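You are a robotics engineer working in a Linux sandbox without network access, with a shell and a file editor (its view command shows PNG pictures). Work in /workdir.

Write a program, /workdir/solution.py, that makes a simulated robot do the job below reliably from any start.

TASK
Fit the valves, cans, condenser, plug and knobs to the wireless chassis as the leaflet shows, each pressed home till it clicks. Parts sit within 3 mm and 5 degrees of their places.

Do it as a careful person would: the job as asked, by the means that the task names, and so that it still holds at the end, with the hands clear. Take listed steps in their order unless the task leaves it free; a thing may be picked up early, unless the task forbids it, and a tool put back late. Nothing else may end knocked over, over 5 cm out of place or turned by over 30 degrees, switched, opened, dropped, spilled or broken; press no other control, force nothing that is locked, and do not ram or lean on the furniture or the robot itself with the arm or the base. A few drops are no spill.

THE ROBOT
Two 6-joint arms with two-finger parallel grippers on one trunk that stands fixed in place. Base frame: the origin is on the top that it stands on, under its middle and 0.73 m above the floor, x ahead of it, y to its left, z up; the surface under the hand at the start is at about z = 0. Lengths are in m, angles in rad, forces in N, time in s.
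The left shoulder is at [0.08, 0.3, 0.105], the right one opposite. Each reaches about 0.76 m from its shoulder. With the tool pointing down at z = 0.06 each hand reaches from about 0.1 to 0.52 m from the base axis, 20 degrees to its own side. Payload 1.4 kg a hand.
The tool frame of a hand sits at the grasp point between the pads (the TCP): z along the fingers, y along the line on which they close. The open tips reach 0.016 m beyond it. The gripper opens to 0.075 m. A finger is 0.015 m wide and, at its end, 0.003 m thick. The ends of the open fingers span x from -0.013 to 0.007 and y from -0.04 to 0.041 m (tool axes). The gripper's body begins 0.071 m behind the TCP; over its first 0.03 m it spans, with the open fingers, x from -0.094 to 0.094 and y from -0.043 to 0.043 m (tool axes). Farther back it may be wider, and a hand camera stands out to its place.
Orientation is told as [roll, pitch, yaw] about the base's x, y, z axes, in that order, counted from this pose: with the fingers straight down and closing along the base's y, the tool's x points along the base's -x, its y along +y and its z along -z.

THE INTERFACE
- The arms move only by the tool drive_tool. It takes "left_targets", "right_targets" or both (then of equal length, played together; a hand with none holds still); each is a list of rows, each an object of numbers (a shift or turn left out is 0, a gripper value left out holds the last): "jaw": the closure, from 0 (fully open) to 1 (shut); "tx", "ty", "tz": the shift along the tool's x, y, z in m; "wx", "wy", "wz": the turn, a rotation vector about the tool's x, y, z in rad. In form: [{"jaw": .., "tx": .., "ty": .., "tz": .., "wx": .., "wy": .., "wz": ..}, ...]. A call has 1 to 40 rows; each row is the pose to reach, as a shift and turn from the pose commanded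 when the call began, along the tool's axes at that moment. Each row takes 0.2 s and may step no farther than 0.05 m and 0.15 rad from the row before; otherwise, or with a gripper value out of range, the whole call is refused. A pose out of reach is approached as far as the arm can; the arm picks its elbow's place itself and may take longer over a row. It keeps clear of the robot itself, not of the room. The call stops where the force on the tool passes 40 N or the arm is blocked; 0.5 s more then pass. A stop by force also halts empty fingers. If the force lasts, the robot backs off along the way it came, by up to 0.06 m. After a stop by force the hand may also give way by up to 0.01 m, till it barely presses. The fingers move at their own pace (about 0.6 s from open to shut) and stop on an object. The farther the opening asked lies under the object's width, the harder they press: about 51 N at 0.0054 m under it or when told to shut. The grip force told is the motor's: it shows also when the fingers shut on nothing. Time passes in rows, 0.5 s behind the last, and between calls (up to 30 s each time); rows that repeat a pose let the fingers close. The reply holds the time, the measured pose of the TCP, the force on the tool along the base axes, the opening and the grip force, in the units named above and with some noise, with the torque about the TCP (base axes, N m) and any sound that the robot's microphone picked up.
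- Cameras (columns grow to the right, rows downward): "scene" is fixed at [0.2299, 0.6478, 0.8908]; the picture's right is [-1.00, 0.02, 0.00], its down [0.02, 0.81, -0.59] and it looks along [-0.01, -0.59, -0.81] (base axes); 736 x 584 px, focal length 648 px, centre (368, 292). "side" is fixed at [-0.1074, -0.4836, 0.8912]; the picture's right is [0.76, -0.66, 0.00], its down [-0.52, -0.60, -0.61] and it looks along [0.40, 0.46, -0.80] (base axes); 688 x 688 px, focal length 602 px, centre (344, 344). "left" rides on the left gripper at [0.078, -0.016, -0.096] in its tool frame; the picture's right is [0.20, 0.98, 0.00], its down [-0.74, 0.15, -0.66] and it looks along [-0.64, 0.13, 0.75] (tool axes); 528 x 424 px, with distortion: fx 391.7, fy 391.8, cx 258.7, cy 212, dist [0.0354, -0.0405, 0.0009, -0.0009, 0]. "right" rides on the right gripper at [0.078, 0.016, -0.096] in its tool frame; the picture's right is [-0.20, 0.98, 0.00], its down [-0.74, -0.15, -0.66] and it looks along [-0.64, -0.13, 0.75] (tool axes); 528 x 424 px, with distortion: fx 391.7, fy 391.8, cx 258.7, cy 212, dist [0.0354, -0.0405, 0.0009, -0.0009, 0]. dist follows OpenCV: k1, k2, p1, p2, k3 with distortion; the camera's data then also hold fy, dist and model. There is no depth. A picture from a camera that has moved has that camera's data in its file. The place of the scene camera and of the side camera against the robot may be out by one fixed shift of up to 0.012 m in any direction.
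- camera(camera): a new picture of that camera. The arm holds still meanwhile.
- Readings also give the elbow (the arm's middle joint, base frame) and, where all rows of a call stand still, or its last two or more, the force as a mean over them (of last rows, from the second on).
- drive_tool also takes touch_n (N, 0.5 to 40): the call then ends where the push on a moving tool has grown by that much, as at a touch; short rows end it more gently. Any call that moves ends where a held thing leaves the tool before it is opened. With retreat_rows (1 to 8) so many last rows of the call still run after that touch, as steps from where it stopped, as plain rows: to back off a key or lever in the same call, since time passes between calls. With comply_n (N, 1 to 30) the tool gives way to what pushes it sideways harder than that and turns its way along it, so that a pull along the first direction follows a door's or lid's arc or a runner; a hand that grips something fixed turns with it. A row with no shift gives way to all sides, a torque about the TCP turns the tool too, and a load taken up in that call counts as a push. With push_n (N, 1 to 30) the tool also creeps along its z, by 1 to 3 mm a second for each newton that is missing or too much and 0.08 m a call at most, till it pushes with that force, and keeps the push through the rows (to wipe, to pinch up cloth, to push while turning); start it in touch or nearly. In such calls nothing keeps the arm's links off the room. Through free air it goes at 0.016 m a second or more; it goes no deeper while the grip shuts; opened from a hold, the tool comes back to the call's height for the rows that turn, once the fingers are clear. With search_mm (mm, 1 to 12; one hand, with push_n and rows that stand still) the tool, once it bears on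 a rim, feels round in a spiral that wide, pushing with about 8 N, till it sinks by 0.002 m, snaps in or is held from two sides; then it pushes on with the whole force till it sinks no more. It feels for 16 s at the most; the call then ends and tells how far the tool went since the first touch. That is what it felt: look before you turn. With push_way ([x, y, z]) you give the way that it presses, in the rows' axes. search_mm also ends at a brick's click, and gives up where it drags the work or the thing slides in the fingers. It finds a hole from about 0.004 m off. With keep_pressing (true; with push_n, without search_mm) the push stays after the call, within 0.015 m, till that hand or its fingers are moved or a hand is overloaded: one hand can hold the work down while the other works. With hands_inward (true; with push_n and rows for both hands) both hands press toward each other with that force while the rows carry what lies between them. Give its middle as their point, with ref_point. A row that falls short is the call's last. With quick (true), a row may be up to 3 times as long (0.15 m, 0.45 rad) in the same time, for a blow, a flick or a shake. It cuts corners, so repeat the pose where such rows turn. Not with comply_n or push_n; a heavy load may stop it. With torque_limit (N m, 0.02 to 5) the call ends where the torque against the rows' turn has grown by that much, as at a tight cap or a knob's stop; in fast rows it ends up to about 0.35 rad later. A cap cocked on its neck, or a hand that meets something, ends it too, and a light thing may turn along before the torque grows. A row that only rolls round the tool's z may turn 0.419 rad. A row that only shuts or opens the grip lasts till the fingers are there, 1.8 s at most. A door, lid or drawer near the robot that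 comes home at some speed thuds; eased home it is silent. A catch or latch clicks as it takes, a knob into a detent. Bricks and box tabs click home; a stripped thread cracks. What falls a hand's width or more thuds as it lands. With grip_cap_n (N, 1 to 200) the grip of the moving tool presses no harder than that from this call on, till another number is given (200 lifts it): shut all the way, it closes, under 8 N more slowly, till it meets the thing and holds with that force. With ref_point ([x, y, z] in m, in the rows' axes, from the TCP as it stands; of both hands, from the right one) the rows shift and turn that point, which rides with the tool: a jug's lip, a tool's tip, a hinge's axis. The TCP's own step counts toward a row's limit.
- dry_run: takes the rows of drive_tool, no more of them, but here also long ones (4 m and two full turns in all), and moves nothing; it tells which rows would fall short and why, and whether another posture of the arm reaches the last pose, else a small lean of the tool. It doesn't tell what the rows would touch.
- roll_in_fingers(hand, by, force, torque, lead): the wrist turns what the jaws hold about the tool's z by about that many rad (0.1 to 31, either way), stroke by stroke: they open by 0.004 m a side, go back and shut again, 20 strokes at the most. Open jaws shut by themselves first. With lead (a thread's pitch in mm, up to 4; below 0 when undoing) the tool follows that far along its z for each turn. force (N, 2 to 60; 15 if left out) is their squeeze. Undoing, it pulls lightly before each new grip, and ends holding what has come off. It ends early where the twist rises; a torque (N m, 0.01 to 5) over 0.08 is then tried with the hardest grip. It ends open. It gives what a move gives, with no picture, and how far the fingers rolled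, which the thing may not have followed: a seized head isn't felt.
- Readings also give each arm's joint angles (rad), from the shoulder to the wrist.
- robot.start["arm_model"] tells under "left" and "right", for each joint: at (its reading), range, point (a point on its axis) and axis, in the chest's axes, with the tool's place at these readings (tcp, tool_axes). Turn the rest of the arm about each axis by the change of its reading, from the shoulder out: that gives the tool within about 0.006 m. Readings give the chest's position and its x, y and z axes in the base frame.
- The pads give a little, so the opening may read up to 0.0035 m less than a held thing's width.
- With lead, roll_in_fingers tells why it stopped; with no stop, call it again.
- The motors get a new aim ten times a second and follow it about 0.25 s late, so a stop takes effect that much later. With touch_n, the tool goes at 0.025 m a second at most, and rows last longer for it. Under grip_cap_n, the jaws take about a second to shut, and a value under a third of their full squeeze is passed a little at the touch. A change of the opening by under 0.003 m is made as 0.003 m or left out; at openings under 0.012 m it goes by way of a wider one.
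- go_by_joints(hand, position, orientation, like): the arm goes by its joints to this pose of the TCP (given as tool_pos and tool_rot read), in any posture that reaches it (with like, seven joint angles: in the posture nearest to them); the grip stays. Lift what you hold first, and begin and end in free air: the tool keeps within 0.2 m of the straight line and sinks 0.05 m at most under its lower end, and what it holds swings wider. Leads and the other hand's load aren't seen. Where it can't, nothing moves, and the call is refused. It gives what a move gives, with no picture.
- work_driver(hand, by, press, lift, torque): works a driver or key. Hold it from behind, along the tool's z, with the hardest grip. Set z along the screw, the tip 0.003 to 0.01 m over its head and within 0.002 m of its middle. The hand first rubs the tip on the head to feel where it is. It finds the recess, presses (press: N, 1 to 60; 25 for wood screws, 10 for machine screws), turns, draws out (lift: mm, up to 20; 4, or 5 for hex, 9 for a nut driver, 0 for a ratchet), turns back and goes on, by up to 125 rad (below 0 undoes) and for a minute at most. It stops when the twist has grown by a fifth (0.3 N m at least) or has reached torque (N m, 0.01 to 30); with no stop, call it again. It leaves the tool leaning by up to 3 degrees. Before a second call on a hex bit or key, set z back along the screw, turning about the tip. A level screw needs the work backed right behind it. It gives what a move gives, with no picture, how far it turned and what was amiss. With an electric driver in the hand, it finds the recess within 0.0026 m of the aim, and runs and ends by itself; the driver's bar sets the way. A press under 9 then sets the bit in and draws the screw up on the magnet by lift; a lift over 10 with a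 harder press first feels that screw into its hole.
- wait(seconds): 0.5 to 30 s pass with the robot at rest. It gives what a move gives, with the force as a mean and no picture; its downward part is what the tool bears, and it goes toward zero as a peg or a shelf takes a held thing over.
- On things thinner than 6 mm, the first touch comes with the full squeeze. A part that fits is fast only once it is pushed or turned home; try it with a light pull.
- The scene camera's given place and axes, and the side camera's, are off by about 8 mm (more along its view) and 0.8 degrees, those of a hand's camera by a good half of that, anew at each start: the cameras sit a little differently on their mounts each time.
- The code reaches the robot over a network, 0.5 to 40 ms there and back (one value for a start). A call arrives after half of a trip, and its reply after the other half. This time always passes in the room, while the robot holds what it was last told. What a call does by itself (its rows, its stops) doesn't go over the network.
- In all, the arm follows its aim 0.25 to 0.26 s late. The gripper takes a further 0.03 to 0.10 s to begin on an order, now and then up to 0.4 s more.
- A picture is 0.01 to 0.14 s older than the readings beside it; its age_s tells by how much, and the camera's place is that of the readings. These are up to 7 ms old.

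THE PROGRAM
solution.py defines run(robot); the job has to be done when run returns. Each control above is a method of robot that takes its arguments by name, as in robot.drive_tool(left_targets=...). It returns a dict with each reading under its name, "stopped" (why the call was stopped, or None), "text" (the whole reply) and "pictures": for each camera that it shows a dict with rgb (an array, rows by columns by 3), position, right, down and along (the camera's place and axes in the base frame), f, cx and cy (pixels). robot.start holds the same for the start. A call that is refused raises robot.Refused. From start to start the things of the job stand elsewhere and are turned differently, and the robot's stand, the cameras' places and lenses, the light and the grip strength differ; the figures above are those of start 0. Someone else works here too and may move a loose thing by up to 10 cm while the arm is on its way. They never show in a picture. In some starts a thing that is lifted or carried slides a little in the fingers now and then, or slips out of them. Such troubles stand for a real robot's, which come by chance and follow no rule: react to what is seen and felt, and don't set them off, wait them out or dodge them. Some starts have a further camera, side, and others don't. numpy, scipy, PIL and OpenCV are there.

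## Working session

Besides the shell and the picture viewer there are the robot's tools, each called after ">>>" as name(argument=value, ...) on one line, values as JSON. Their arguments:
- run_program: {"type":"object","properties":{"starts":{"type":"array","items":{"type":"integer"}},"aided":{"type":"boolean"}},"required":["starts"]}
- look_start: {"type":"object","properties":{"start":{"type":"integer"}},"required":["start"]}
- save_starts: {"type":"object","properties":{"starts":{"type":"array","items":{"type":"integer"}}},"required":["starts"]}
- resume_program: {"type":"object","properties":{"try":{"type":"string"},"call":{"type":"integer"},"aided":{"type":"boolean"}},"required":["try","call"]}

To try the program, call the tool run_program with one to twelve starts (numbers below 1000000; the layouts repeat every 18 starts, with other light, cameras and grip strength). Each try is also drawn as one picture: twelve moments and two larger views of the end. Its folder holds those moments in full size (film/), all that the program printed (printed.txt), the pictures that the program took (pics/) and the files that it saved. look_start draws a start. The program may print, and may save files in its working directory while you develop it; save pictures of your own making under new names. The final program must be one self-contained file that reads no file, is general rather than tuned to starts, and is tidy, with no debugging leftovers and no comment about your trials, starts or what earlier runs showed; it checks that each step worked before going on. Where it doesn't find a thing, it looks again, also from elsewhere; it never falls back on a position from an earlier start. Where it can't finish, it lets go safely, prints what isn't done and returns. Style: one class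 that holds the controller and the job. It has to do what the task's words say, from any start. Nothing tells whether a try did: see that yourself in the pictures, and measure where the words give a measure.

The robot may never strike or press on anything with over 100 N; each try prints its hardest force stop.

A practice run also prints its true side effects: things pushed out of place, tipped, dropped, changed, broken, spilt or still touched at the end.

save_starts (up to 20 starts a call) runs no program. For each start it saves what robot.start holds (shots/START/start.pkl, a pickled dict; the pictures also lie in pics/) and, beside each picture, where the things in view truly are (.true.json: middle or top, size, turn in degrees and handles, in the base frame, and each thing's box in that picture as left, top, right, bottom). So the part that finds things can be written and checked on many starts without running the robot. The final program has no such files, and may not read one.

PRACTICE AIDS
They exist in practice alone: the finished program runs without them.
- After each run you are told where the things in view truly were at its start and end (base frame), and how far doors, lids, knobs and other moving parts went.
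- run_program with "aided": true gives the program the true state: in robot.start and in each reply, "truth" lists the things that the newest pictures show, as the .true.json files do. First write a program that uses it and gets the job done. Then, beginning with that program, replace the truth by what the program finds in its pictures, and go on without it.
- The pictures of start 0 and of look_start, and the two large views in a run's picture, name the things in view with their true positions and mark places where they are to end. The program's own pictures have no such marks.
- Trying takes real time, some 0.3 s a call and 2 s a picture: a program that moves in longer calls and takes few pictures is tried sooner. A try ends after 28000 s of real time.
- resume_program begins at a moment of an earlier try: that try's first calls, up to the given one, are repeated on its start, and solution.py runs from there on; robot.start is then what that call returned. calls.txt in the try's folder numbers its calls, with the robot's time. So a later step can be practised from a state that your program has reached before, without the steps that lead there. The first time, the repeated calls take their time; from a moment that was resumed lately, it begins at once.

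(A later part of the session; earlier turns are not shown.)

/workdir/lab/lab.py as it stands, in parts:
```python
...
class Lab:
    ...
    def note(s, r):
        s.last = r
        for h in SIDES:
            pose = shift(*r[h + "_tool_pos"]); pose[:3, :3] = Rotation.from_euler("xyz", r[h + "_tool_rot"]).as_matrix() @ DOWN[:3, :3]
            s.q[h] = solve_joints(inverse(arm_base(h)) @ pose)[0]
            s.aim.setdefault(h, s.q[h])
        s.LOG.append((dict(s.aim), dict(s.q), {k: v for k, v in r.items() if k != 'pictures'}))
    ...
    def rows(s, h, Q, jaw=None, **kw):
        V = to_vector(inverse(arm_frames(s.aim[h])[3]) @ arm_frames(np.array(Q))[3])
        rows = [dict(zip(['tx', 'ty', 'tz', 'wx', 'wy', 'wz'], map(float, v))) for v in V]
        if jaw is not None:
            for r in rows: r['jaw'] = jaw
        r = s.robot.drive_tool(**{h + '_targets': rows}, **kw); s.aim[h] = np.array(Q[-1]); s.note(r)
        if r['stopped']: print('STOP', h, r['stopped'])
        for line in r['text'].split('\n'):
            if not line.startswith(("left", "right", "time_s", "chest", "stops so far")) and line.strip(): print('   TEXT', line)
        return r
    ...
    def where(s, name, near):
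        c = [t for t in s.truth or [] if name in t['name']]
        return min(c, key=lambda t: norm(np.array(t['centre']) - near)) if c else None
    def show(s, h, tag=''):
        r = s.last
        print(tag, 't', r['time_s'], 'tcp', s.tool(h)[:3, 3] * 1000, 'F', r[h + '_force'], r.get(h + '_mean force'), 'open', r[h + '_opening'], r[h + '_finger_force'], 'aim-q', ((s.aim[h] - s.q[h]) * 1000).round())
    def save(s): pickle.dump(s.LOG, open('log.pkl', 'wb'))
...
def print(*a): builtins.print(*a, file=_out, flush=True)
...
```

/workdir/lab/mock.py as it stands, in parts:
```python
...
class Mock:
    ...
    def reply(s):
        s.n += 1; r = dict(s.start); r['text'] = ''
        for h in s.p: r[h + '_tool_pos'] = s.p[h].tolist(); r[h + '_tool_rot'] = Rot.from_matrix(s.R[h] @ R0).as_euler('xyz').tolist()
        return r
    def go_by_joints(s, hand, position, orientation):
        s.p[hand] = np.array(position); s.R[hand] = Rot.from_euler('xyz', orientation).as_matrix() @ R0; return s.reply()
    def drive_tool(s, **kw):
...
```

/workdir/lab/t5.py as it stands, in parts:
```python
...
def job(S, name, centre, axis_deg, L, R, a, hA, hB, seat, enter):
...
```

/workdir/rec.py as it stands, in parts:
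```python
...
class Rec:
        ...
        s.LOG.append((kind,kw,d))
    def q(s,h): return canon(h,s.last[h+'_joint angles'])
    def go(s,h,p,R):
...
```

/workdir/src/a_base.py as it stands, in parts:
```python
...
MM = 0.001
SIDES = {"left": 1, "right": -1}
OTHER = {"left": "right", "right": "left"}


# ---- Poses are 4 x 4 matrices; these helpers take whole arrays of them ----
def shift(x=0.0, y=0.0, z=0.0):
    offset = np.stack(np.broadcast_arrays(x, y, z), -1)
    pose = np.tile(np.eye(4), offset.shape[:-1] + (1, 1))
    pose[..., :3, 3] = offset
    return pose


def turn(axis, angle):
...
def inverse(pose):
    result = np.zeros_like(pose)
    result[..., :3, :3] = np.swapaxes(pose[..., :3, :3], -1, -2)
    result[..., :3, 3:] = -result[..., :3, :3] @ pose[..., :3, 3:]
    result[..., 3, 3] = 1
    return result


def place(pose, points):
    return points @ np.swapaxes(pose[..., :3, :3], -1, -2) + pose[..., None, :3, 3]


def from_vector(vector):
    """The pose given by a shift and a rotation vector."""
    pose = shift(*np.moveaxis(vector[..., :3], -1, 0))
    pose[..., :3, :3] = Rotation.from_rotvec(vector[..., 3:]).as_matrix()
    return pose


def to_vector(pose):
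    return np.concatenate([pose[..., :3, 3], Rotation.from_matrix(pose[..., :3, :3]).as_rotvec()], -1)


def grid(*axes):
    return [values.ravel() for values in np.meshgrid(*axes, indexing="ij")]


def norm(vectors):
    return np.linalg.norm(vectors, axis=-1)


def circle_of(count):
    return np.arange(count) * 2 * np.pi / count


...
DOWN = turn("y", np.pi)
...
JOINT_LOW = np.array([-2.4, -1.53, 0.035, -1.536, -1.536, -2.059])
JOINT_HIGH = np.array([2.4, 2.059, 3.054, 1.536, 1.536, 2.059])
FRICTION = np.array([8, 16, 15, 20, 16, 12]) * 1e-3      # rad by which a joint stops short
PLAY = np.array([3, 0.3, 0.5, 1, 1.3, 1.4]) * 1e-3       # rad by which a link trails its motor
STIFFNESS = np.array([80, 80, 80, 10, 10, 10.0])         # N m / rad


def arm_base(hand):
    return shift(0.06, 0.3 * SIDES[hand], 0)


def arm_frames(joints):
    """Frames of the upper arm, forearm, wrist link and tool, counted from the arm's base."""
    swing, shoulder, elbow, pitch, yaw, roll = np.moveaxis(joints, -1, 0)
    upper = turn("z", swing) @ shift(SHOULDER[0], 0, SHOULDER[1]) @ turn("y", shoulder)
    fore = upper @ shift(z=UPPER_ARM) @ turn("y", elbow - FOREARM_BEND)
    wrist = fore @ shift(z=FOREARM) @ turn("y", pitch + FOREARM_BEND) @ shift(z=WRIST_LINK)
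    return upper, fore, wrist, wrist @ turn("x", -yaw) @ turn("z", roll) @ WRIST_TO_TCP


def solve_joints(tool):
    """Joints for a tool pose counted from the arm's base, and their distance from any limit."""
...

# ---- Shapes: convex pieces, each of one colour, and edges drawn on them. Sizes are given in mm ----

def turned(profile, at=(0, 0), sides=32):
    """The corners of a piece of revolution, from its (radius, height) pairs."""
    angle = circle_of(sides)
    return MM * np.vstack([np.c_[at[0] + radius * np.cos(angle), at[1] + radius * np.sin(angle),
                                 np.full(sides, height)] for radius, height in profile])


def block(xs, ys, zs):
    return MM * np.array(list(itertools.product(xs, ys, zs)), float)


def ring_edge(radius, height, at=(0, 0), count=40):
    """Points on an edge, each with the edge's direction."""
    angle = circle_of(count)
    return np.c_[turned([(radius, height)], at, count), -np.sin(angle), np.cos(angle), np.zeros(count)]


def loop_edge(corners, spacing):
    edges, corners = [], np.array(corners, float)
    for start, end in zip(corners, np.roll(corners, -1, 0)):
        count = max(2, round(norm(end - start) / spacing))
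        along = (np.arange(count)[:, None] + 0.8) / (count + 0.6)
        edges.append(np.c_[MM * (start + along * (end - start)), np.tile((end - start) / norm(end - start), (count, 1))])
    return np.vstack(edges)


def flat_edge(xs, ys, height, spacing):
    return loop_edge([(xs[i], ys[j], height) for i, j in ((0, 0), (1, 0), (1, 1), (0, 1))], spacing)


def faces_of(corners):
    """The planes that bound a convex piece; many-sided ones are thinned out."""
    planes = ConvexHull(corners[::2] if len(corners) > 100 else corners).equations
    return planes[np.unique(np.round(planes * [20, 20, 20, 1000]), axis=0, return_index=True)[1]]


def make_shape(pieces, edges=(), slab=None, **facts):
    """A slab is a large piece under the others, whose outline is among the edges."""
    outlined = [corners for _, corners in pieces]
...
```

View /workdir/tmp/m.png

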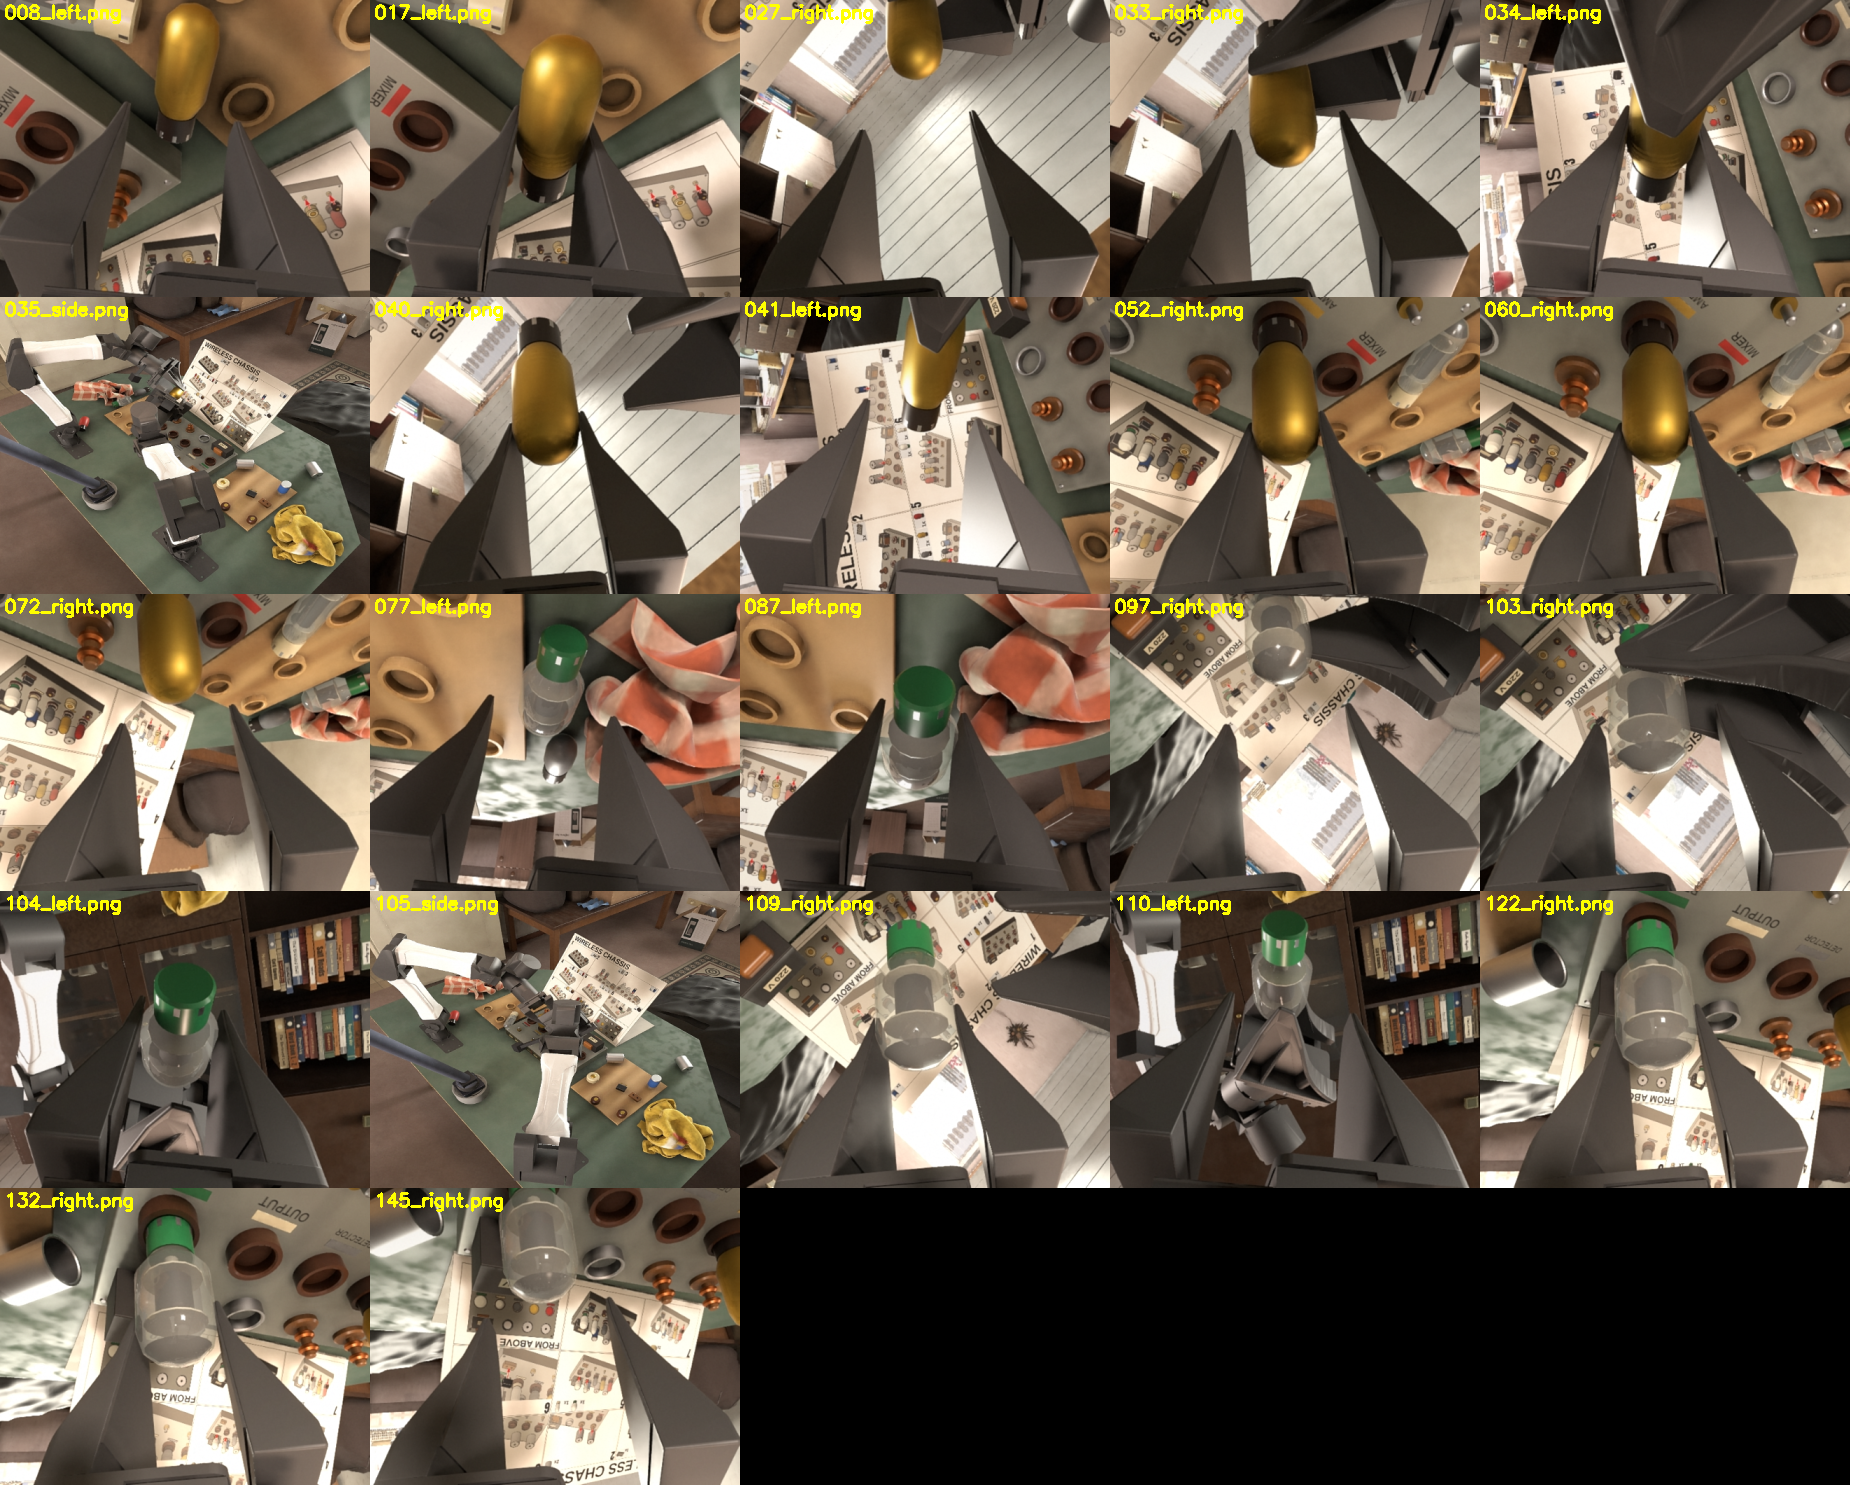

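```bash
cd /workdir
python3 - <<'E'
import json,glob,numpy as np
for n in range(18):
    seen={}
    for f in glob.glob(f'shots/{n}/pics/*.true.json'):
        for t in json.load(open(f))['things']: seen[(t['name'],tuple(t['centre']))]=t
    names=[k[0] for k in seen]
    lf=[t for t in seen.values() if 'leaflet' in t['name']]
    print(n,len(seen),[(t['centre'],t.get('size'),t['yaw'],t.get('tilt')) for t in lf],[(t['name'][:5],t['centre'][:2],t['yaw']) for t in seen.values() if 'board' in t['name'] or 'chassis' in t['name']], [x for x in names if not any(w in x for w in('valve','can','knob','plug','condenser','chassis','leaflet'))])
E
```

```text
0 16 [] [('wirel', [0.33, 0.005], -90.0), ('valve', [0.34, 0.27], -90.0), ('knob ', [0.34, -0.275], -90.0)] ['checked cloth']
1 16 [] [('wirel', [0.26, 0.02], -91.0), ('valve', [0.34, 0.27], -90.0), ('knob ', [0.34, -0.275], -90.0)] ['checked cloth']
2 16 [] [('wirel', [0.33, 0.005], -90.0), ('valve', [0.354, 0.265], -84.0), ('knob ', [0.34, -0.275], -90.0)] ['checked cloth']
3 16 [] [('wirel', [0.31, 0.01], 153.0), ('valve', [0.34, 0.27], -90.0), ('knob ', [0.34, -0.275], -90.0)] ['checked cloth']
4 16 [] [('wirel', [0.296, 0.018], 13.0), ('valve', [0.355, 0.28], -88.0), ('knob ', [0.34, -0.275], -90.0)] ['checked cloth']
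5 16 [] [('wirel', [0.308, -0.033], -169.0), ('valve', [0.354, 0.244], -103.0), ('knob ', [0.34, -0.275], -90.0)] ['checked cloth']
6 16 [] [('wirel', [0.373, 0.011], -92.0), ('valve', [0.356, 0.272], -93.0), ('knob ', [0.34, -0.275], -90.0)] ['checked cloth']
7 16 [] [('wirel', [0.308, -0.009], -165.0), ('valve', [0.335, 0.278], -90.0), ('knob ', [0.34, -0.275], -90.0)] ['checked cloth']
8 16 [] [('wirel', [0.33, 0.055], -90.0), ('valve', [0.34, 0.332], -98.0), ('knob ', [0.34, -0.225], -90.0)] ['yellow shirt']
9 16 [] [('wirel', [0.33, -0.045], -90.0), ('knob ', [0.34, -0.325], -90.0), ('valve', [0.34, 0.221], -91.0)] ['checked cloth']
10 16 [] [('wirel', [0.274, 0.106], -93.0), ('valve', [0.34, 0.37], -90.0), ('knob ', [0.34, -0.175], -90.0)] ['yellow shirt']
11 16 [] [('wirel', [0.252, 0.024], -173.0), ('valve', [0.29, 0.27], -90.0), ('knob ', [0.29, -0.275], -90.0)] ['checked cloth']
12 16 [] [('wirel', [0.271, -0.046], -158.0), ('knob ', [0.34, -0.325], -90.0), ('valve', [0.34, 0.22], -90.0)] ['checked cloth']
13 16 [] [('wirel', [0.282, 0.056], -141.0), ('valve', [0.34, 0.32], -90.0), ('knob ', [0.34, -0.225], -90.0)] ['yellow shirt']
14 16 [] [('wirel', [0.32, 0.044], 175.0), ('valve', [0.336, 0.266], -81.0), ('knob ', [0.34, -0.275], -90.0)] ['checked cloth']
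15 16 [] [('wirel', [0.33, -0.045], -90.0), ('knob ', [0.34, -0.325], -90.0), ('valve', [0.34, 0.22], -90.0)] ['checked cloth']
16 16 [] [('wirel', [0.304, 0.002], 16.0), ('valve', [0.34, 0.27], -90.0), ('knob ', [0.34, -0.275], -90.0)] ['checked cloth']
17 16 [] [('wirel', [0.298, 0.029], 1.0), ('valve', [0.34, 0.32], -90.0), ('knob ', [0.34, -0.225], -90.0)] ['yellow shirt']
```

```bash
cd /workdir && cp src/a_base.py lab/a_base_old.py && python3 - <<'E'
s=open('src/a_base.py').read()
head=s[:s.index('# ---- Shapes:')]
head=head.replace('''FRICTION = np.array([8, 16, 15, 20, 16, 12]) * 1e-3      # rad by which a joint stops short''','''FRICTION = np.array([5, 15, 16, 17, 12, 10]) * 1e-3      # rad by which a joint stops short''')
head=head.replace('''def circle_of(count):''','''def unit(vectors):
    return vectors / (norm(vectors)[..., None] + 1e-12)


def circle_of(count):''')
head=head.replace('''def grid(*axes):''','''def along(axis):
    """A turn that takes z to this axis by the shortest way."""
    heading = np.arctan2(axis[..., 1], axis[..., 0])
    return turn("z", heading) @ turn("y", np.arccos(np.clip(axis[..., 2], -1, 1))) @ turn("z", -heading)


def origin_of(pose):
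    return shift(*np.moveaxis(pose[..., :3, 3], -1, 0))


def grid(*axes):''')
body='''# ---- Shapes: convex pieces, each of one colour, and edges drawn on them. Sizes are given in mm ----

def turned(profile, at=(0, 0), sides=32):
    """The corners of a piece of revolution, from its (radius, height) pairs."""
    angle = circle_of(sides)
    return MM * np.vstack([np.c_[at[0] + radius * np.cos(angle), at[1] + radius * np.sin(angle),
                                 np.full(sides, height)] for radius, height in profile])


def block(xs, ys, zs):
    return MM * np.array(list(itertools.product(xs, ys, zs)), float)


def ring_edge(radius, height, at=(0, 0), count=40):
    """Points on an edge, each with the edge's direction."""
    angle = circle_of(count)
    return np.c_[turned([(radius, height)], at, count), -np.sin(angle), np.cos(angle), np.zeros(count)]


def flat_edge(xs, ys, height, spacing):
    edges, corners = [], np.array([(xs[i], ys[j], height) for i, j in ((0, 0), (1, 0), (1, 1), (0, 1))], float)
    for start, end in zip(corners, np.roll(corners, -1, 0)):
        count = max(2, round(norm(end - start) / spacing))
        share = (np.arange(count)[:, None] + 0.8) / (count + 0.6)
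        edges.append(np.c_[MM * (start + share * (end - start)), np.tile(unit(end - start), (count, 1))])
    return np.vstack(edges)


def piece(colour, corners, fillet=0, outlined=True):
    """Its faces tell what it hides; its box or cylinder, with rounded edges, tells what it touches."""
    low, high = corners.min(0), corners.max(0)
    faces = ConvexHull(corners[::2] if len(corners) >= 64 else corners).equations
    faces = faces[np.unique(np.round(faces * [20, 20, 20, 1000]), axis=0, return_index=True)[1]]
    return Record(colour=colour, corners=corners, faces=faces, outlined=outlined, round=len(corners) > 8,
                  centre=(low + high) / 2, half=(high - low) / 2, fillet=fillet * MM)


def make_shape(pieces, edges=(), **facts):
    corners = np.vstack([each.corners for each in pieces])
    low, high = corners.min(0), corners.max(0)
    return Record(pieces=pieces, edges=np.vstack(edges) if len(edges) else np.zeros((0, 6)),
                  bounds=Record(centre=(low + high) / 2, half=(high - low) / 2, round=False, fillet=0), **facts)


def gap_to(solid, points):
    """How far points lie outside a piece's box or cylinder."""
    offset = np.abs(points - solid.centre)
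    if solid.round:
        beyond = np.stack([np.hypot(offset[..., 0], offset[..., 1]), offset[..., 2]], -1) - solid.half[1:]
    else:
        beyond = offset - solid.half
    beyond += solid.fillet
    return norm(np.maximum(beyond, 0)) + np.minimum(beyond.max(-1), 0) - solid.fillet


def valve_shape(radius, length, base, bulb):
    dome = [(radius * np.cos(angle), length - radius * (1 - np.sin(angle))) for angle in np.radians([0, 40, 72, 89])]
    return make_shape([piece(base, turned([(11.7, 0), (12.6, 1), (12.6, 20)])),
                       piece(bulb, turned([(12, 20), (radius, 33.5)] + dome), fillet=0.8 * radius)],
                      length=length * MM, radius=radius * MM, round=True,
                      bands=MM * np.array([(2, 20, 25.2), (33, length - radius + 2, 2 * radius)]))


def knob_shape(radius, cap, colour):
    return make_shape([piece(colour, turned([(radius - 1, 0), (radius, 15.5), (radius - 3, 19)]), fillet=2)],
                      [ring_edge(cap, 19.4, count=24)],
                      length=20 * MM, radius=radius * MM, round=True, bands=MM * np.array([(1, 17, 2 * radius)]))


def chassis_shape():
    pieces = [piece("deck", block((-150, 150), (-95, 95), (0, 40)), outlined=False),
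              piece("black", block((75.3, 139.7), (46.6, 81.4), (40, 80))),
              piece("copper", block((91.5, 123.5), (39, 89), (48, 72))),
              piece("copper", block((98.2, 131.8), (-72.8, -55.2), (40, 50.7))),
              piece("steel", turned([(18.7, 40), (18.7, 50.7)], (25, 63)))]
    edges = [flat_edge((-149.4, 149.4), (-94.6, 94.6), 40, 4.5), ring_edge(15.3, 50.7, (25, 63)),
             flat_edge((92.2, 122.8), (57.7, 70.3), 80, 2.5),
             ring_edge(1.9, 50.7, (107.5, -64), 8), ring_edge(1.9, 50.7, (122.5, -64), 8)]
    for x in (-120, -60, 0, 60, 120):
        pieces.append(piece("brown", turned([(17.5, 40), (17.5, 50.9)], (x, 0))))
        edges += [ring_edge(13.1, 50.9, (x, 0)), flat_edge((x - 15, x + 15), (-26, -20), 40, 2.5)]
    for x in (-115, -45):
        pieces += [piece("copper", turned([(15.9, 40), (15.9, 44.4)], (x, 63))),
                   piece("copper", turned([(6.5, 44.4), (6.5, 75.4)], (x, 63), 16))]
        pieces += [piece("copper", turned([(7, z - 2.5), (9, z), (7, z + 2.5)], (x, 63), 16)) for z in (56.6, 70.6)]
    for x in (-110, -35, 40):
        pieces += [piece("gold", turned([(6.9, 40), (6.9, 45.8)], (x, -64), 16)),
                   piece("steel", turned([(2.9, 45.8), (2.9, 57)], (x, -64), 12))]
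    return make_shape(pieces, edges)


def board_shape(half_width, fittings, edges=()):
    board = piece("wood", block((-half_width, half_width), (-110, 110), (0, 10)), outlined=False)
    return make_shape([board] + fittings, [flat_edge((-half_width, half_width), (-110, 110), 10, 4.5), *edges])


HOLDERS = [(-42, -75), (42, -75), (0, 0), (-42, 75), (42, 75)]
FIXTURES = {
    "chassis": chassis_shape(),
    "valve board": board_shape(80, [piece("wood", turned([(18, 10), (18, 19)], at)) for at in HOLDERS],
                               [ring_edge(14, 19, at) for at in HOLDERS]),
    "knob board": board_shape(95, [piece("copper", block((43.2, 76.8), (-8.8, 8.8), (10, 20.7)))]),
    "leaflet": make_shape([piece("paper", block((-220, 220), (0, 300), (-4, 0)), outlined=False)],
                          [flat_edge((-220, 220), (0, 300), 0, 6)]),
}
LEAFLET_SLOPE = np.radians(60)
ARM_FOOT = make_shape([piece("black", block((-36, 36), (-100, 100), (0, 20))),
                       piece("black", turned([(45, 20), (45, 140)]), fillet=10)])
CAMERA_POLE = make_shape([piece("black", turned([(55, 0), (55, 90)])), piece("black", turned([(30, 90), (30, 900)]))])

# bands: (from height, to height, width) where the fingers can hold a part.
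SHAPES = {
    "can": make_shape([piece("steel", turned([(19, 0), (19, 50), (17, 52)]))],
                      [ring_edge(16.5, 0), ring_edge(17, 52), ring_edge(4, 52, count=10)],
                      length=52 * MM, radius=19 * MM, round=True, bands=MM * np.array([(1, 50, 38)])),
    "condenser": make_shape([piece("steel", turned([(14, 0), (15, 1), (15, 12)])),
                             piece("blue", turned([(15.1, 12), (15.1, 55)])),
                             piece("steel", turned([(15, 55), (15, 58), (13, 60)]))], [ring_edge(13, 60)],
                            length=60 * MM, radius=15 * MM, round=True, bands=MM * np.array([(2, 58, 30)])),
    "red valve": valve_shape(16, 78, "black", "red"),
    "gold valve": valve_shape(17, 86, "black", "gold"),
    "grey valve": valve_shape(15, 68, "black", "grey"),
    "slim glass valve": valve_shape(14.5, 88, "cream", "glass"),
    "fat glass valve": valve_shape(20, 80, "green", "glass"),
    "plug": make_shape([piece("black", block((-7, 7), (-14, 14), (10, 30)))]
                       + [piece("gold", turned([(1.2, 0), (1.9, 1.5), (1.9, 10)], (0, y), 12)) for y in (-7.5, 7.5)],
                       length=30 * MM, radius=7 * MM, round=False, bands=MM * np.array([(11, 29, 28)])),
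    "brown knob": knob_shape(13.5, 6, "brown"),
    "cream knob": knob_shape(19, 8.5, "cream"),
}

# The leaflet's steps: the part, where its foot ends on the chassis, and the height of its foot
# where it enters that place and where it clears it.
STEPS = [
    ("can", (-115, 63, 40), 45, 76), ("can", (-45, 63, 40), 45, 76),
    ("condenser", (25, 63, 40), 51, 51),
    ("red valve", (-120, 0, 42), 51, 51), ("gold valve", (-60, 0, 42), 51, 51), ("grey valve", (0, 0, 42), 51, 51),
    ("slim glass valve", (60, 0, 42), 51, 51), ("fat glass valve", (120, 0, 42), 51, 51),
    ("plug", (115, -64, 41), 51, 51),
    ("brown knob", (-110, -64, 46), 58, 58), ("cream knob", (-35, -64, 46), 58, 58),
    ("brown knob", (40, -64, 46), 58, 58),
]

# ---- The gripper, in the tool's frame, and the arm's links ----

FULL_OPENING = 0.075
# Sections of a finger: (z, back x, front x, thickness).
FINGER = MM * np.array([(-68, -94, 18, 26), (-56, -93, 17, 26), (-47, -66, 15, 21), (-36, -48, 13, 16.5),
                        (-15, -29, 9, 9.5), (0, -17, 7, 6), (15.5, -4, 4, 3)])


def finger_section(z):
    return [np.interp(z, FINGER[:, 0], FINGER[:, column]) for column in (1, 2, 3)]


def finger_balls(opening, fine):
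    """Points over the outside of both fingers, closer together toward the tips."""
    heights = [15.5, 12, 8, 4, 0, -5, -10, -16, -23, -30, -38, -47, -56, -66] if fine else [15.5, 0, -18, -38, -56]
    points = []
    for z in MM * np.array(heights):
        back, front, thick = finger_section(z)
        xs = np.linspace(back, front, 2 + int((front - back) / MM / ((8 if z > -12 * MM else 16) if fine else 30)))
        points += [(x, side * (opening / 2 + y), z, 0) for x in xs for y in (0, thick) for side in (-1, 1)]
    return np.array(points)


def finger_pieces(opening):
    return [piece("black", np.array([(x, side * (opening / 2 + y), z) for z, back, front, thick in FINGER[k:k + 2]
                                     for x in (back, front) for y in (0, thick)]))
            for side in (-1, 1) for k in range(len(FINGER) - 1)]


def palm_balls(hand):
    """Balls (x, y, z, radius) that fill the palm, its motors and the camera on its rod."""
    aside = -17 * SIDES[hand]
    balls = [(x, y, -73, 15) for x in np.linspace(-82, 6, 6) for y in np.linspace(-31, 31, 4)]
    balls += [(-44, 0, z, 32) for z in (-105, -130, -155, -175)] + [(-82, y, -98, 16) for y in (-20, 0, 20)]
    balls += [(x, aside * (x + 20) / 105, -112, 9) for x in (0, 15, 30, 45, 60)] + [(86, aside, -106, 21)]
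    return MM * np.array(balls, float)


def place_balls(pose, balls):
    centres = place(pose, balls[:, :3])
    return np.concatenate([centres, np.broadcast_to(balls[:, 3:], centres.shape[:-1] + (1,))], -1)


def gap_between(balls, others):
    """The least gap between two sets of balls, for each of a row of postures."""
    apart = balls[..., :3] @ np.swapaxes(-2 * others[..., :3], -1, -2)
    apart += (balls[..., :3] ** 2).sum(-1)[..., None] + (others[..., :3] ** 2).sum(-1)[..., None, :]
    return (np.sqrt(np.maximum(apart, 0)) - balls[..., 3:] - others[..., None, :, 3]).min((-1, -2))


# Balls that fill the upper arm, forearm and wrist link, in their own frames.
LINK_BALLS = [MM * np.array(balls, float) for balls in (
    [(0, 0, z, 38) for z in range(0, 240, 34)] + [(0, 0, 264, 50)],
    [(x, 0, z, 36) for x, z in ((35, 25), (55, 55), (45, 90), (36, 125), (26, 160), (16, 195), (8, 225))]
    + [(0, y, 252, 36) for y in (-15, 15)],
    [(-x, 0, z, 38) for x, z in ((55, -5), (72, -5), (55, -25))])]


def camera_mount(hand):
    side, mount = SIDES[hand], shift(0.078, -0.016 * SIDES[hand], -0.096)
    right, ahead = np.array([0.203 * side, 0.979, 0]), np.array([-0.643, 0.133 * side, 0.754])
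    mount[:3, :3] = Rotation.from_matrix(np.c_[right, np.cross(ahead, right), ahead]).as_matrix()
    return mount
'''
open('src/a_base.py','w').write(head+body)
E
cat > src/b_vision.py <<'E'


# ---- Pictures. A thing is a shape at a pose; a view is a picture with its camera ----

def straighten(picture):
    """The lens and the undistorted picture, as square roots so that edges in shade count too."""
    lens = np.array([[picture["f"], 0, picture["cx"]], [0, picture["fy"], picture["cy"]], [0, 0, 1]])
    maps = cv2.initUndistortRectifyMap(lens, np.array(picture["dist"]), None, lens, picture["rgb"].shape[1::-1],
                                       cv2.CV_32FC1)
    tone = np.sqrt(picture["rgb"].astype(np.float32) / 255 + 0.01)
    tone = cv2.remap(tone, *maps, cv2.INTER_LINEAR, borderMode=cv2.BORDER_REPLICATE)
    return lens, cv2.GaussianBlur(tone, (0, 0), 0.5)


def project(view, points):
    local = (points - view.camera[:3, 3]) @ view.camera[:3, :3]
    return local[..., :2] / np.maximum(local[..., 2:], 0.01) * view.lens.diagonal()[:2] + view.lens[:2, 2]


def in_picture(view, pixels, border=4):
    """The lowest rows show the gripper's own body."""
    height, width = view.tone.shape[:2]
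    return ((pixels > border) & (pixels < (width - border, 0.88 * height))).all(-1)


def solids_of(pieces, pose):
    """Each piece as its faces and a ball round it, in the base's frame."""
    back = inverse(pose)
    return [(each.faces @ back, pose[:3, :3] @ each.centre + pose[:3, 3], norm(each.half)) for each in pieces]


def ball_solids(balls):
    ways = unit(np.array([way for way in itertools.product((-1, 0, 1), repeat=3) if any(way)], float))
    return [(np.c_[ways, -ways @ ball[:3] - ball[3]], ball[:3], 1.15 * ball[3]) for ball in balls]


def first_hit(eye, rays, solids):
    """After how many of its own lengths each ray first meets a solid, and which one."""
    reach, which, ways = np.full(len(rays), np.inf), np.full(len(rays), -1), unit(rays)
    for index, (faces, centre, radius) in enumerate(solids):
        offset = centre - eye
        tangent = offset @ offset - radius ** 2
        near = np.flatnonzero(ways @ offset > (np.sqrt(tangent) if tangent > 0 else -1))
        if len(near):
            slope = rays[near] @ faces[:, :3].T + 1e-12
            crossing = -(faces[:, :3] @ eye + faces[:, 3] + 0.0004) / slope
            enter = np.where(slope < 0, crossing, 0).max(1)
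            hit = (enter < np.where(slope > 0, crossing, np.inf).min(1)) & (enter < reach[near])
            reach[near[hit]], which[near[hit]] = enter[hit], index
    return reach, which


def outline(view, shape, pose, solids, spacing=3.0):
    """The points of a thing's outlines and edges that the view shows, their pixels and normals."""
    eye, ahead = view.camera[:3, 3], view.camera[:3, 2]
    points, ways = [place(pose, shape.edges[:, :3])], [shape.edges[:, 3:] @ pose[:3, :3].T]
    for each in shape.pieces:
        corners = place(pose, each.corners)
        if each.outlined and ((corners - eye) @ ahead).min() > 0.02:
            pixels = project(view, corners)
            start = cv2.convexHull(pixels.astype(np.float32), returnPoints=False)[:, 0]
            end = np.roll(start, -1)
            run = np.r_[0, np.cumsum(norm(pixels[end] - pixels[start]) + 1e-9)]
            at = np.arange(0.5, run[-1], spacing)
            side = np.searchsorted(run, at) - 1
            ways.append(corners[end[side]] - corners[start[side]])
            points.append(corners[start[side]] + ways[-1] * ((at - run[side]) / np.diff(run)[side])[:, None])
    points, ways = np.vstack(points), unit(np.vstack(ways))
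    shown = in_picture(view, project(view, points)) & ((points - eye) @ ahead > 0.02)
    shown[shown] = first_hit(eye, points[shown] - eye, solids + solids_of(shape.pieces, pose))[0] >= 1
    points, ways = points[shown], ways[shown]
    pixels = project(view, points)
    return points, pixels, unit(project(view, points + 1e-4 * ways) - pixels)[:, ::-1] * (1, -1)


def edges_across(view, pixels, normals, reach):
    """The offsets and strengths of the picture's edges along each normal."""
    steps, colours = np.arange(-reach - 1, reach + 1.01, 0.5), 0
    for aside in (-1.2, 0, 1.2):
        line = (pixels + aside * normals[:, ::-1] * (1, -1))[:, None] + steps[:, None] * normals[:, None]
        colours = colours + cv2.remap(view.tone, line.astype(np.float32), None, cv2.INTER_LINEAR,
                                      borderMode=cv2.BORDER_REPLICATE)
    change = norm(colours[:, 3:] - colours[:, :-3]) / 4.5
    before, here, after = change[:, :-2], change[:, 1:-1], change[:, 2:]
    peak = (here > before) & (here >= after) & (here > 0.006)
    offsets = steps[1:-4] + 0.75 + 0.25 * (before - after) / np.minimum(before - 2 * here + after, -1e-9)
    strengths = peak * here ** 2 / (here ** 2 + 0.02 ** 2)
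    best = np.argsort(-strengths, axis=1)[:, :max(4, int(reach))]
    return np.take_along_axis(offsets * peak, best, 1), np.take_along_axis(strengths, best, 1)


def fit(views, thing, pivot, spread, blurs=(5, 3, 2, 1.5), play=(0.0007, 0.003), others=()):
    """Moves a thing till its outlines lie on the pictures' edges.

    It shifts along and turns about the pivot's axes, as far as the spread makes likely. Each view
    may disagree with the rest by some play. The match is the share of the outline that was found.
    """
    back, slack = inverse(pivot), np.diag(np.repeat(play, 3) ** 2)
    prior, move, own = np.diag(1 / np.array(spread, float) ** 2), np.zeros(6), np.zeros((len(views), 6))
    blockers = [view.robot + [solid for other in others for solid in solids_of(other.shape.pieces, other.pose)]
                for view in views]
    for blur in blurs:
        traces = []
        for view, solids, at in zip(views, blockers, own):
            points, pixels, normals = outline(view, thing.shape, pivot @ from_vector(at) @ back @ thing.pose, solids)
            if len(points) < 8:
                points, pixels, normals = np.zeros((1, 3)), np.full((1, 2), -99.0), np.zeros((1, 2))
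            local = place(inverse(view.camera), points)
            pull = np.c_[normals, -(normals * local[:, :2]).sum(1) / local[:, 2]] * view.lens[0, 0] / local[:, 2:]
            pull = pull @ view.camera[:3, :3].T @ pivot[:3, :3]
            slopes = np.c_[pull, np.cross(place(back, points) - at[:3], pull)]
            offsets, strengths = edges_across(view, pixels, normals, 3 * blur)
            traces.append((slopes, offsets + (slopes @ at)[:, None], strengths))
        for _ in range(6):
            sums, found = [], []
            for (slopes, offsets, strengths), at in zip(traces, own):
                weights = strengths * np.exp(-0.5 * ((offsets - (slopes @ at)[:, None]) / blur) ** 2)
                total = weights.sum(1)
                found.append(total / (total + 0.25))
                weighted = slopes.T * found[-1] / (1 + blur ** 2)
                sums.append((weighted @ slopes, weighted @ ((weights * offsets).sum(1) / (total + 1e-12))))
            damped = [np.linalg.solve(np.eye(6) + matrix @ slack, np.c_[matrix, vector]) for matrix, vector in sums]
            move = np.linalg.solve(prior + sum(damped)[:, :6], sum(damped)[:, 6])
            own = np.array([move + slack @ (both[:, 6] - both[:, :6] @ move) for both in damped])
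    found = np.concatenate(found)
    return Record(pose=pivot @ from_vector(move) @ back @ thing.pose, match=found.mean() / 0.8, count=len(found),
                  information=sum(damped)[:, :6], move=move)


def edge_ways(tone, blur):
    """The way that edges run at each pixel, as cosine and sine of twice their normal's angle."""
    across, down = cv2.Sobel(tone, -1, 1, 0) / 8, cv2.Sobel(tone, -1, 0, 1) / 8
    xx, xy, yy = (across * across).sum(2), (across * down).sum(2), (down * down).sum(2)
    return cv2.GaussianBlur(np.dstack([xx - yy, 2 * xy]) / (xx + yy + 0.015 ** 2)[..., None], (0, 0), blur)


def slide_onto(view, thing, reach):
    """Turns a view's camera till a thing's outlines lie about on the picture's edges."""
    _, pixels, normals = outline(view, thing.shape, thing.pose, view.robot, spacing=6)
    margin = reach + 40
    ways, centre, best = np.pad(edge_ways(view.tone, 2), ((margin, margin),) * 2 + ((0, 0),)), view.lens[:2, 2], None
    for roll in np.radians(np.arange(-6, 7, 2)) * reach / 50:
        rolled = turn("z", roll)[:2, :2]
        spots = np.round((pixels - centre) @ rolled.T + centre).astype(int) + margin
        score = np.zeros((reach + 1, reach + 1), np.float32)
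        for (x, y), (u, v) in zip(spots, normals @ rolled.T):
            score += ways[y - reach:y + reach + 1:2, x - reach:x + reach + 1:2] @ np.float32([u * u - v * v, 2 * u * v])
        if best is None or score.max() > best[0]:
            row, column = np.unravel_index(score.argmax(), score.shape)
            best = score.max(), roll, np.array([2 * row - reach, reach - 2 * column]) / view.lens[0, 0]
    view.camera = view.camera @ turn("z", -best[1]) @ from_vector(np.r_[0, 0, 0, best[2], 0])
E
cat > src/c_motion.py <<'E'


class Trouble(Exception):
    """A step didn't go as planned; the job looks round and tries again."""


class Assembler:
    """Drives both arms and does the job."""

    def __init__(self, robot):
        self.robot, self.random = robot, np.random.default_rng(0)
        self.arms = {hand: Record(joints=None, aim=None, aim_known=False, lag=np.zeros(6), errors=np.zeros(18),
                                  friction=np.array([FRICTION, FRICTION]), opening=FULL_OPENING, part=None)
                     for hand in SIDES}
        self.stands = {hand: Record(shape=ARM_FOOT, pose=arm_base(hand)) for hand in SIDES}
        self.pole = Record(shape=CAMERA_POLE, pose=np.eye(4))
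        self.fixtures, self.parts, self.sightings = {}, [], []
        self.clutter = None
        self.note(robot.start)

    # ---- Where the arms are. Errors: joint offsets, the camera's mount, the arm's stand ----

    def note(self, reply):
        self.reply = reply
        for hand, arm in self.arms.items():
            pose = shift(*reply[hand + "_tool_pos"])
            pose[:3, :3] = Rotation.from_euler("xyz", reply[hand + "_tool_rot"]).as_matrix() @ DOWN[:3, :3]
            joints = solve_joints(inverse(arm_base(hand)) @ pose)[0]
            if arm.joints is not None:
                moved = joints - arm.joints
                arm.lag = np.clip(arm.lag - moved * (np.abs(moved) > 0.0015), -PLAY, PLAY)
            arm.joints, arm.opening = joints, reply[hand + "_opening"]
            if arm.part:
                arm.part.pose = self.tool(hand) @ inverse(arm.grip)

    def frames(self, hand, joints, errors=None):
        errors = self.arms[hand].errors if errors is None else errors
        base = arm_base(hand) @ from_vector(errors[12:])
        return [base @ frame for frame in arm_frames(joints + errors[:6])]

    def tool(self, hand):
        return self.frames(hand, self.arms[hand].joints + self.arms[hand].lag)[3]

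    def camera(self, hand, joints, errors=None):
        errors = self.arms[hand].errors if errors is None else errors
        return self.frames(hand, joints, errors)[3] @ camera_mount(hand) @ from_vector(errors[6:12])

    def joints_for(self, hand, tools):
        """The joints that put the tool there, and how far they stay from their limits."""
        errors = self.arms[hand].errors
        joints, margin = solve_joints(inverse(arm_base(hand) @ from_vector(errors[12:])) @ tools)
        joints = joints - errors[:6]
        return joints, np.minimum(margin, np.minimum(joints - JOINT_LOW, JOINT_HIGH - joints).min(-1))

    # ---- Room ----

    def things(self, but=()):
        return [thing for thing in [*self.fixtures.values(), *self.parts]
                if thing.pose is not None and not thing.hand and not any(thing is other for other in but)]

    def gap_to_things(self, balls, things):
        """The least gap between each set of balls and the table or any of the things."""
        centres, radii = balls[..., :3].reshape(-1, 3), balls[..., 3].ravel()
        gaps = np.minimum(centres[:, 2] - radii, FAR)
        for thing in things:
            tall = place(thing.pose, thing.shape.bounds.centre + thing.shape.bounds.half * CORNERS)
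            low, high = tall.min(0) - FAR - 0.04, tall.max(0) + FAR + 0.04
            near = np.flatnonzero((centres[:, 2] < high[2]) & (centres[:, 1] > low[1]) & (centres[:, 1] < high[1]))
            local = place(inverse(thing.pose), centres[near])
            close = gap_to(thing.shape.bounds, local) - radii[near] < gaps[near]
            near, local = near[close], local[close]
            for each in thing.shape.pieces if len(near) else ():
                gaps[near] = np.minimum(gaps[near], gap_to(each, local) - radii[near])
        return gaps.reshape(balls.shape[:-1]).min(-1)

    def hand_balls(self, hand, opening=None, fine=False):
        """The gripper in the tool's frame; as it is now, with what it holds, if no opening is given."""
        arm = self.arms[hand]
        balls = [finger_balls(arm.opening if opening is None else opening, fine), palm_balls(hand)]
        if opening is None and arm.part:
            balls.append(place_balls(inverse(arm.grip), part_balls(arm.part.shape)))
        return np.vstack(balls)

    def arm_balls(self, hand, joints, hand_balls):
        return [place_balls(frame, balls) for frame, balls in zip(self.frames(hand, joints), LINK_BALLS + [hand_balls])]

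    def room(self, hand, joints, hand_balls, things, other_joints=None):
        """The least gap that the arm leaves to the things, to itself and to the other arm, for each posture."""
        upper, fore, wrist, gripper = self.arm_balls(hand, joints, hand_balls)
        moving = np.concatenate([upper[..., 4:, :], fore, wrist, gripper], -2)
        gap = self.gap_to_things(moving, things + [self.pole, self.stands[OTHER[hand]]])
        palm = place_balls(self.frames(hand, joints)[3], self.hand_balls(hand, FULL_OPENING)[::2])
        gap = np.minimum(gap, self.gap_to_things(gripper, [self.stands[hand]]))
        gap = np.minimum(gap, gap_between(palm, upper))
        if other_joints is not None:
            other = np.vstack(self.arm_balls(OTHER[hand], other_joints, self.hand_balls(OTHER[hand])))
            middle = moving[..., :3].mean(-2)
            other = other[cdist(other[:, :3], middle.reshape(-1, 3)).min(1) < 0.45]
            if len(other):
                gap = np.minimum(gap, gap_between(moving, other))
        return gap

    def free_room(self, hand, joints):
        """The room for the arm as it is now. Till the table is surveyed, it keeps high and back."""
        balls = self.hand_balls(hand)
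        gap = self.room(hand, joints, balls, self.things(), self.arms[OTHER[hand]].joints)
        x, _, z, radius = np.moveaxis(np.concatenate(self.arm_balls(hand, joints, balls)[1:], -2), -1, 0)
        if "leaflet" not in self.fixtures:
            gap = np.minimum(gap, (0.87 * (0.44 - x) + 0.5 * z - radius).min(-1))
        if self.clutter is None:
            gap = np.minimum(gap, (z - radius).min(-1) - 0.1)
        return gap

    # ---- Moves ----

    def drive(self, hand, aims, opening=None, pace=1.0):
        """Leads the motors through these aims, in rows as short as they need to be."""
        arm, rows = self.arms[hand], []
        for start, end in zip([arm.aim, *aims], aims):
            tools = arm_frames(np.linspace(start, end, 9))[3]
            steps = to_vector(inverse(tools[:-1]) @ tools[1:])
            length = 8 * max(norm(steps[:, :3]).max() / 0.045, norm(steps[:, 3:]).max() / 0.135)
            rows += list(np.linspace(start, end, 2 + int(length / pace))[1:])
        jaw = {} if opening is None else {"jaw": float(np.clip(1 - opening / FULL_OPENING, 0, 1))}
        for first in range(0, len(rows), 20):
            chunk = np.array(rows[first:first + 20])
            steps = to_vector(inverse(arm_frames(arm.aim)[3]) @ arm_frames(chunk)[3]).tolist()
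            targets = [dict(zip(("tx", "ty", "tz", "wx", "wy", "wz"), step), **jaw) for step in steps]
            self.note(self.robot.drive_tool(**{hand + "_targets": targets}))
            arm.aim = chunk[-1]
            if self.reply["stopped"] or "out of reach" in self.reply["text"]:
                reason = self.reply["stopped"] or "a pose was out of reach"
                self.reset_aim(hand)
                raise Trouble(reason)

    def reset_aim(self, hand):
        """Rows count from the pose last commanded, which a stop leaves unknown; this commands a known one."""
        arm = self.arms[hand]
        arm.aim, arm.aim_known = arm.joints, False
        pose = arm_base(hand) @ arm_frames(arm.aim)[3]
        try:
            self.note(self.robot.go_by_joints(
                hand=hand, position=pose[:3, 3].tolist(), like=self.reply[hand + "_joint angles"],
                orientation=Rotation.from_matrix(pose[:3, :3] @ DOWN[:3, :3]).as_euler("xyz").tolist()))
            arm.aim_known = not self.reply["stopped"]
        except self.robot.Refused:
            pass

    def route(self, hand, goal):
        """Postures that lead to the goal through free air, or None."""
        start = self.arms[hand].joints
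        tight = self.free_room(hand, np.array([start, goal]))
        nodes, checked = np.array([start, goal]), {}
        for scatter in (0, 0.25, 0.5, 0.8):
            if scatter:
                ends = np.array([start, goal, (start + goal) / 2, rest_posture(hand)])
                extra = np.repeat(ends, 40, 0) + self.random.normal(0, scatter, (160, 6)) * (0.6, 0.6, 0.6, 1, 1, 1)
                extra = np.clip(extra, JOINT_LOW + 0.1, JOINT_HIGH - 0.08)
                extra = extra[solve_joints(arm_frames(extra)[3])[1] > 0.05]
                nodes = np.vstack([nodes, extra[self.free_room(hand, extra) > 1.5 * BERTH]])
            costs = cdist(nodes * JOINT_REACH, nodes * JOINT_REACH) + 0.02
            for (i, j), clear in checked.items():
                costs[i, j] *= clear
            for _ in range(120):
                before = dijkstra(costs, indices=0, return_predecessors=True)[1]
                if before[1] < 0:
                    break
                chain = [1]
                while chain[0]:
                    chain.insert(0, before[chain[0]])
                for i, j in zip(chain, chain[1:]):
                    if (i, j) not in checked:
                        checked[i, j] = self.is_clear(hand, nodes[i], nodes[j], [start, goal], tight)
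                    if not checked[i, j]:
                        costs[i, j] = 0
                        break
                else:
                    return nodes[chain[1:]]
        return None

    def is_clear(self, hand, start, end, ends, tight):
        """Whether a straight way keeps its berth; near ends that have less, it needs no more than they have."""
        way = np.linspace(start, end, 3 + int(np.abs(end - start) @ JOINT_REACH / 0.02))
        needed = np.minimum(tight, BERTH) - 0.002 + 0.1 * np.abs(way[:, None] - ends) @ JOINT_REACH
        return bool((self.free_room(hand, way) >= np.minimum(needed.min(1), BERTH)).all())

    def travel(self, hand, goal):
        """Goes to a posture through free air, rounding no corner."""
        arm, route = self.arms[hand], self.route(hand, goal)
        if route is None:
            raise Trouble(f"no free way for the {hand} arm")
        aims = []
        for start, end in zip([arm.joints, *route], route):
            lead = FRICTION * np.clip((end - start) / 0.02, -1, 1)
            last = max(0.0, 1 - 0.03 / (np.abs(end - start) @ JOINT_REACH + 1e-9))
            aims += [start + lead, start + last * (end - start) + lead, end + lead, end + lead]
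        self.drive(hand, aims, pace=0.8)
        if not arm.aim_known:
            self.reset_aim(hand)

    def nudge(self, hand, goal, learn=True):
        """One short move of each joint that is off, aimed beyond the goal by its friction."""
        arm = self.arms[hand]
        start, way, each = arm.joints, np.sign(goal - arm.joints), np.arange(6)
        off, side = np.abs(goal - start) > 0.0018, (way > 0).astype(int)
        aim = np.where(off, goal + way * arm.friction[side, each], start + (arm.friction[1] - arm.friction[0]) / 2)
        self.drive(hand, [(arm.aim + aim) / 2, aim, aim])
        if learn:
            short = np.clip(way * (goal - arm.joints), -0.008, 0.004)
            arm.friction[side, each] = np.clip(arm.friction[side, each] + 0.6 * off * short, 0.1 * FRICTION, 2.2 * FRICTION)

    def settle(self, hand, tool, tries=4, within=0.001, point=np.eye(4)):
        """Brings the tool to a near pose, till a point that rides with it is close enough."""
        for _ in range(tries):
            miss = to_vector(inverse(tool @ point) @ self.tool(hand) @ point)
            if norm(miss[:3]) < within and norm(miss[3:]) < 12 * within:
                return
            joints = self.joints_for(hand, tool)[0]
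            self.nudge(hand, joints + PLAY * np.clip((joints - self.arms[hand].joints) / 0.003, -1, 1))

    def slide(self, hand, tool, step=0.008):
        """Moves the tool along a straight line."""
        arm, start = self.arms[hand], self.tool(hand)
        way = to_vector(inverse(start) @ tool)
        count = 1 + int(max(norm(way[:3]) / step, norm(way[3:]) / 0.05))
        joints, margin = self.joints_for(hand, start @ from_vector(np.linspace(0, 1, count + 1)[:, None] * way))
        if margin[1:].min() < min(margin[0], 0) - 0.005:
            raise Trouble("a straight move leaves the arm's reach")
        rate = np.clip(np.diff(joints, axis=0) / 0.002, -1, 1)
        lead = rate * np.where(rate > 0, arm.friction[1], arm.friction[0])
        self.drive(hand, np.clip([joints[0] + lead[0], *(joints[1:] + lead)], JOINT_LOW - 0.03, JOINT_HIGH + 0.03))

    def set_jaws(self, hand, opening):
        self.drive(hand, [self.arms[hand].aim] * 3, opening)
E
python3 - <<'E'
s=open('/workdir/src/a_base.py').read()
s=s.replace('''STIFFNESS = np.array([80, 80, 80, 10, 10, 10.0])         # N m / rad
''','''STIFFNESS = np.array([80, 80, 80, 10, 10, 10.0])         # N m / rad
JOINT_REACH = np.array([0.42, 0.42, 0.4, 0.26, 0.19, 0.13])  # m that the gripper goes for a rad, at most
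BERTH, FAR = 0.02, 0.035                                 # the gap kept in free air; gaps are told up to FAR
''')
s=s.replace('''def arm_frames(joints):''','''def rest_posture(hand):
    return np.array([0.45 * SIDES[hand], -0.3, 1.35, 1.3, 0, 0])


def arm_frames(joints):''')
s=s.replace('''OTHER = {"left": "right", "right": "left"}
''','''OTHER = {"left": "right", "right": "left"}
CORNERS = np.array(list(itertools.product((-1, 1), repeat=3)))
''')
s=s.replace('''def place_balls(pose, balls):''','''def part_balls(shape):
    return np.array([(*corner, 0) for each in shape.pieces for corner in each.corners[::4 if each.round else 1]])


def place_balls(pose, balls):''')
open('/workdir/src/a_base.py','w').write(s)
E
```

```text
(no output)
```

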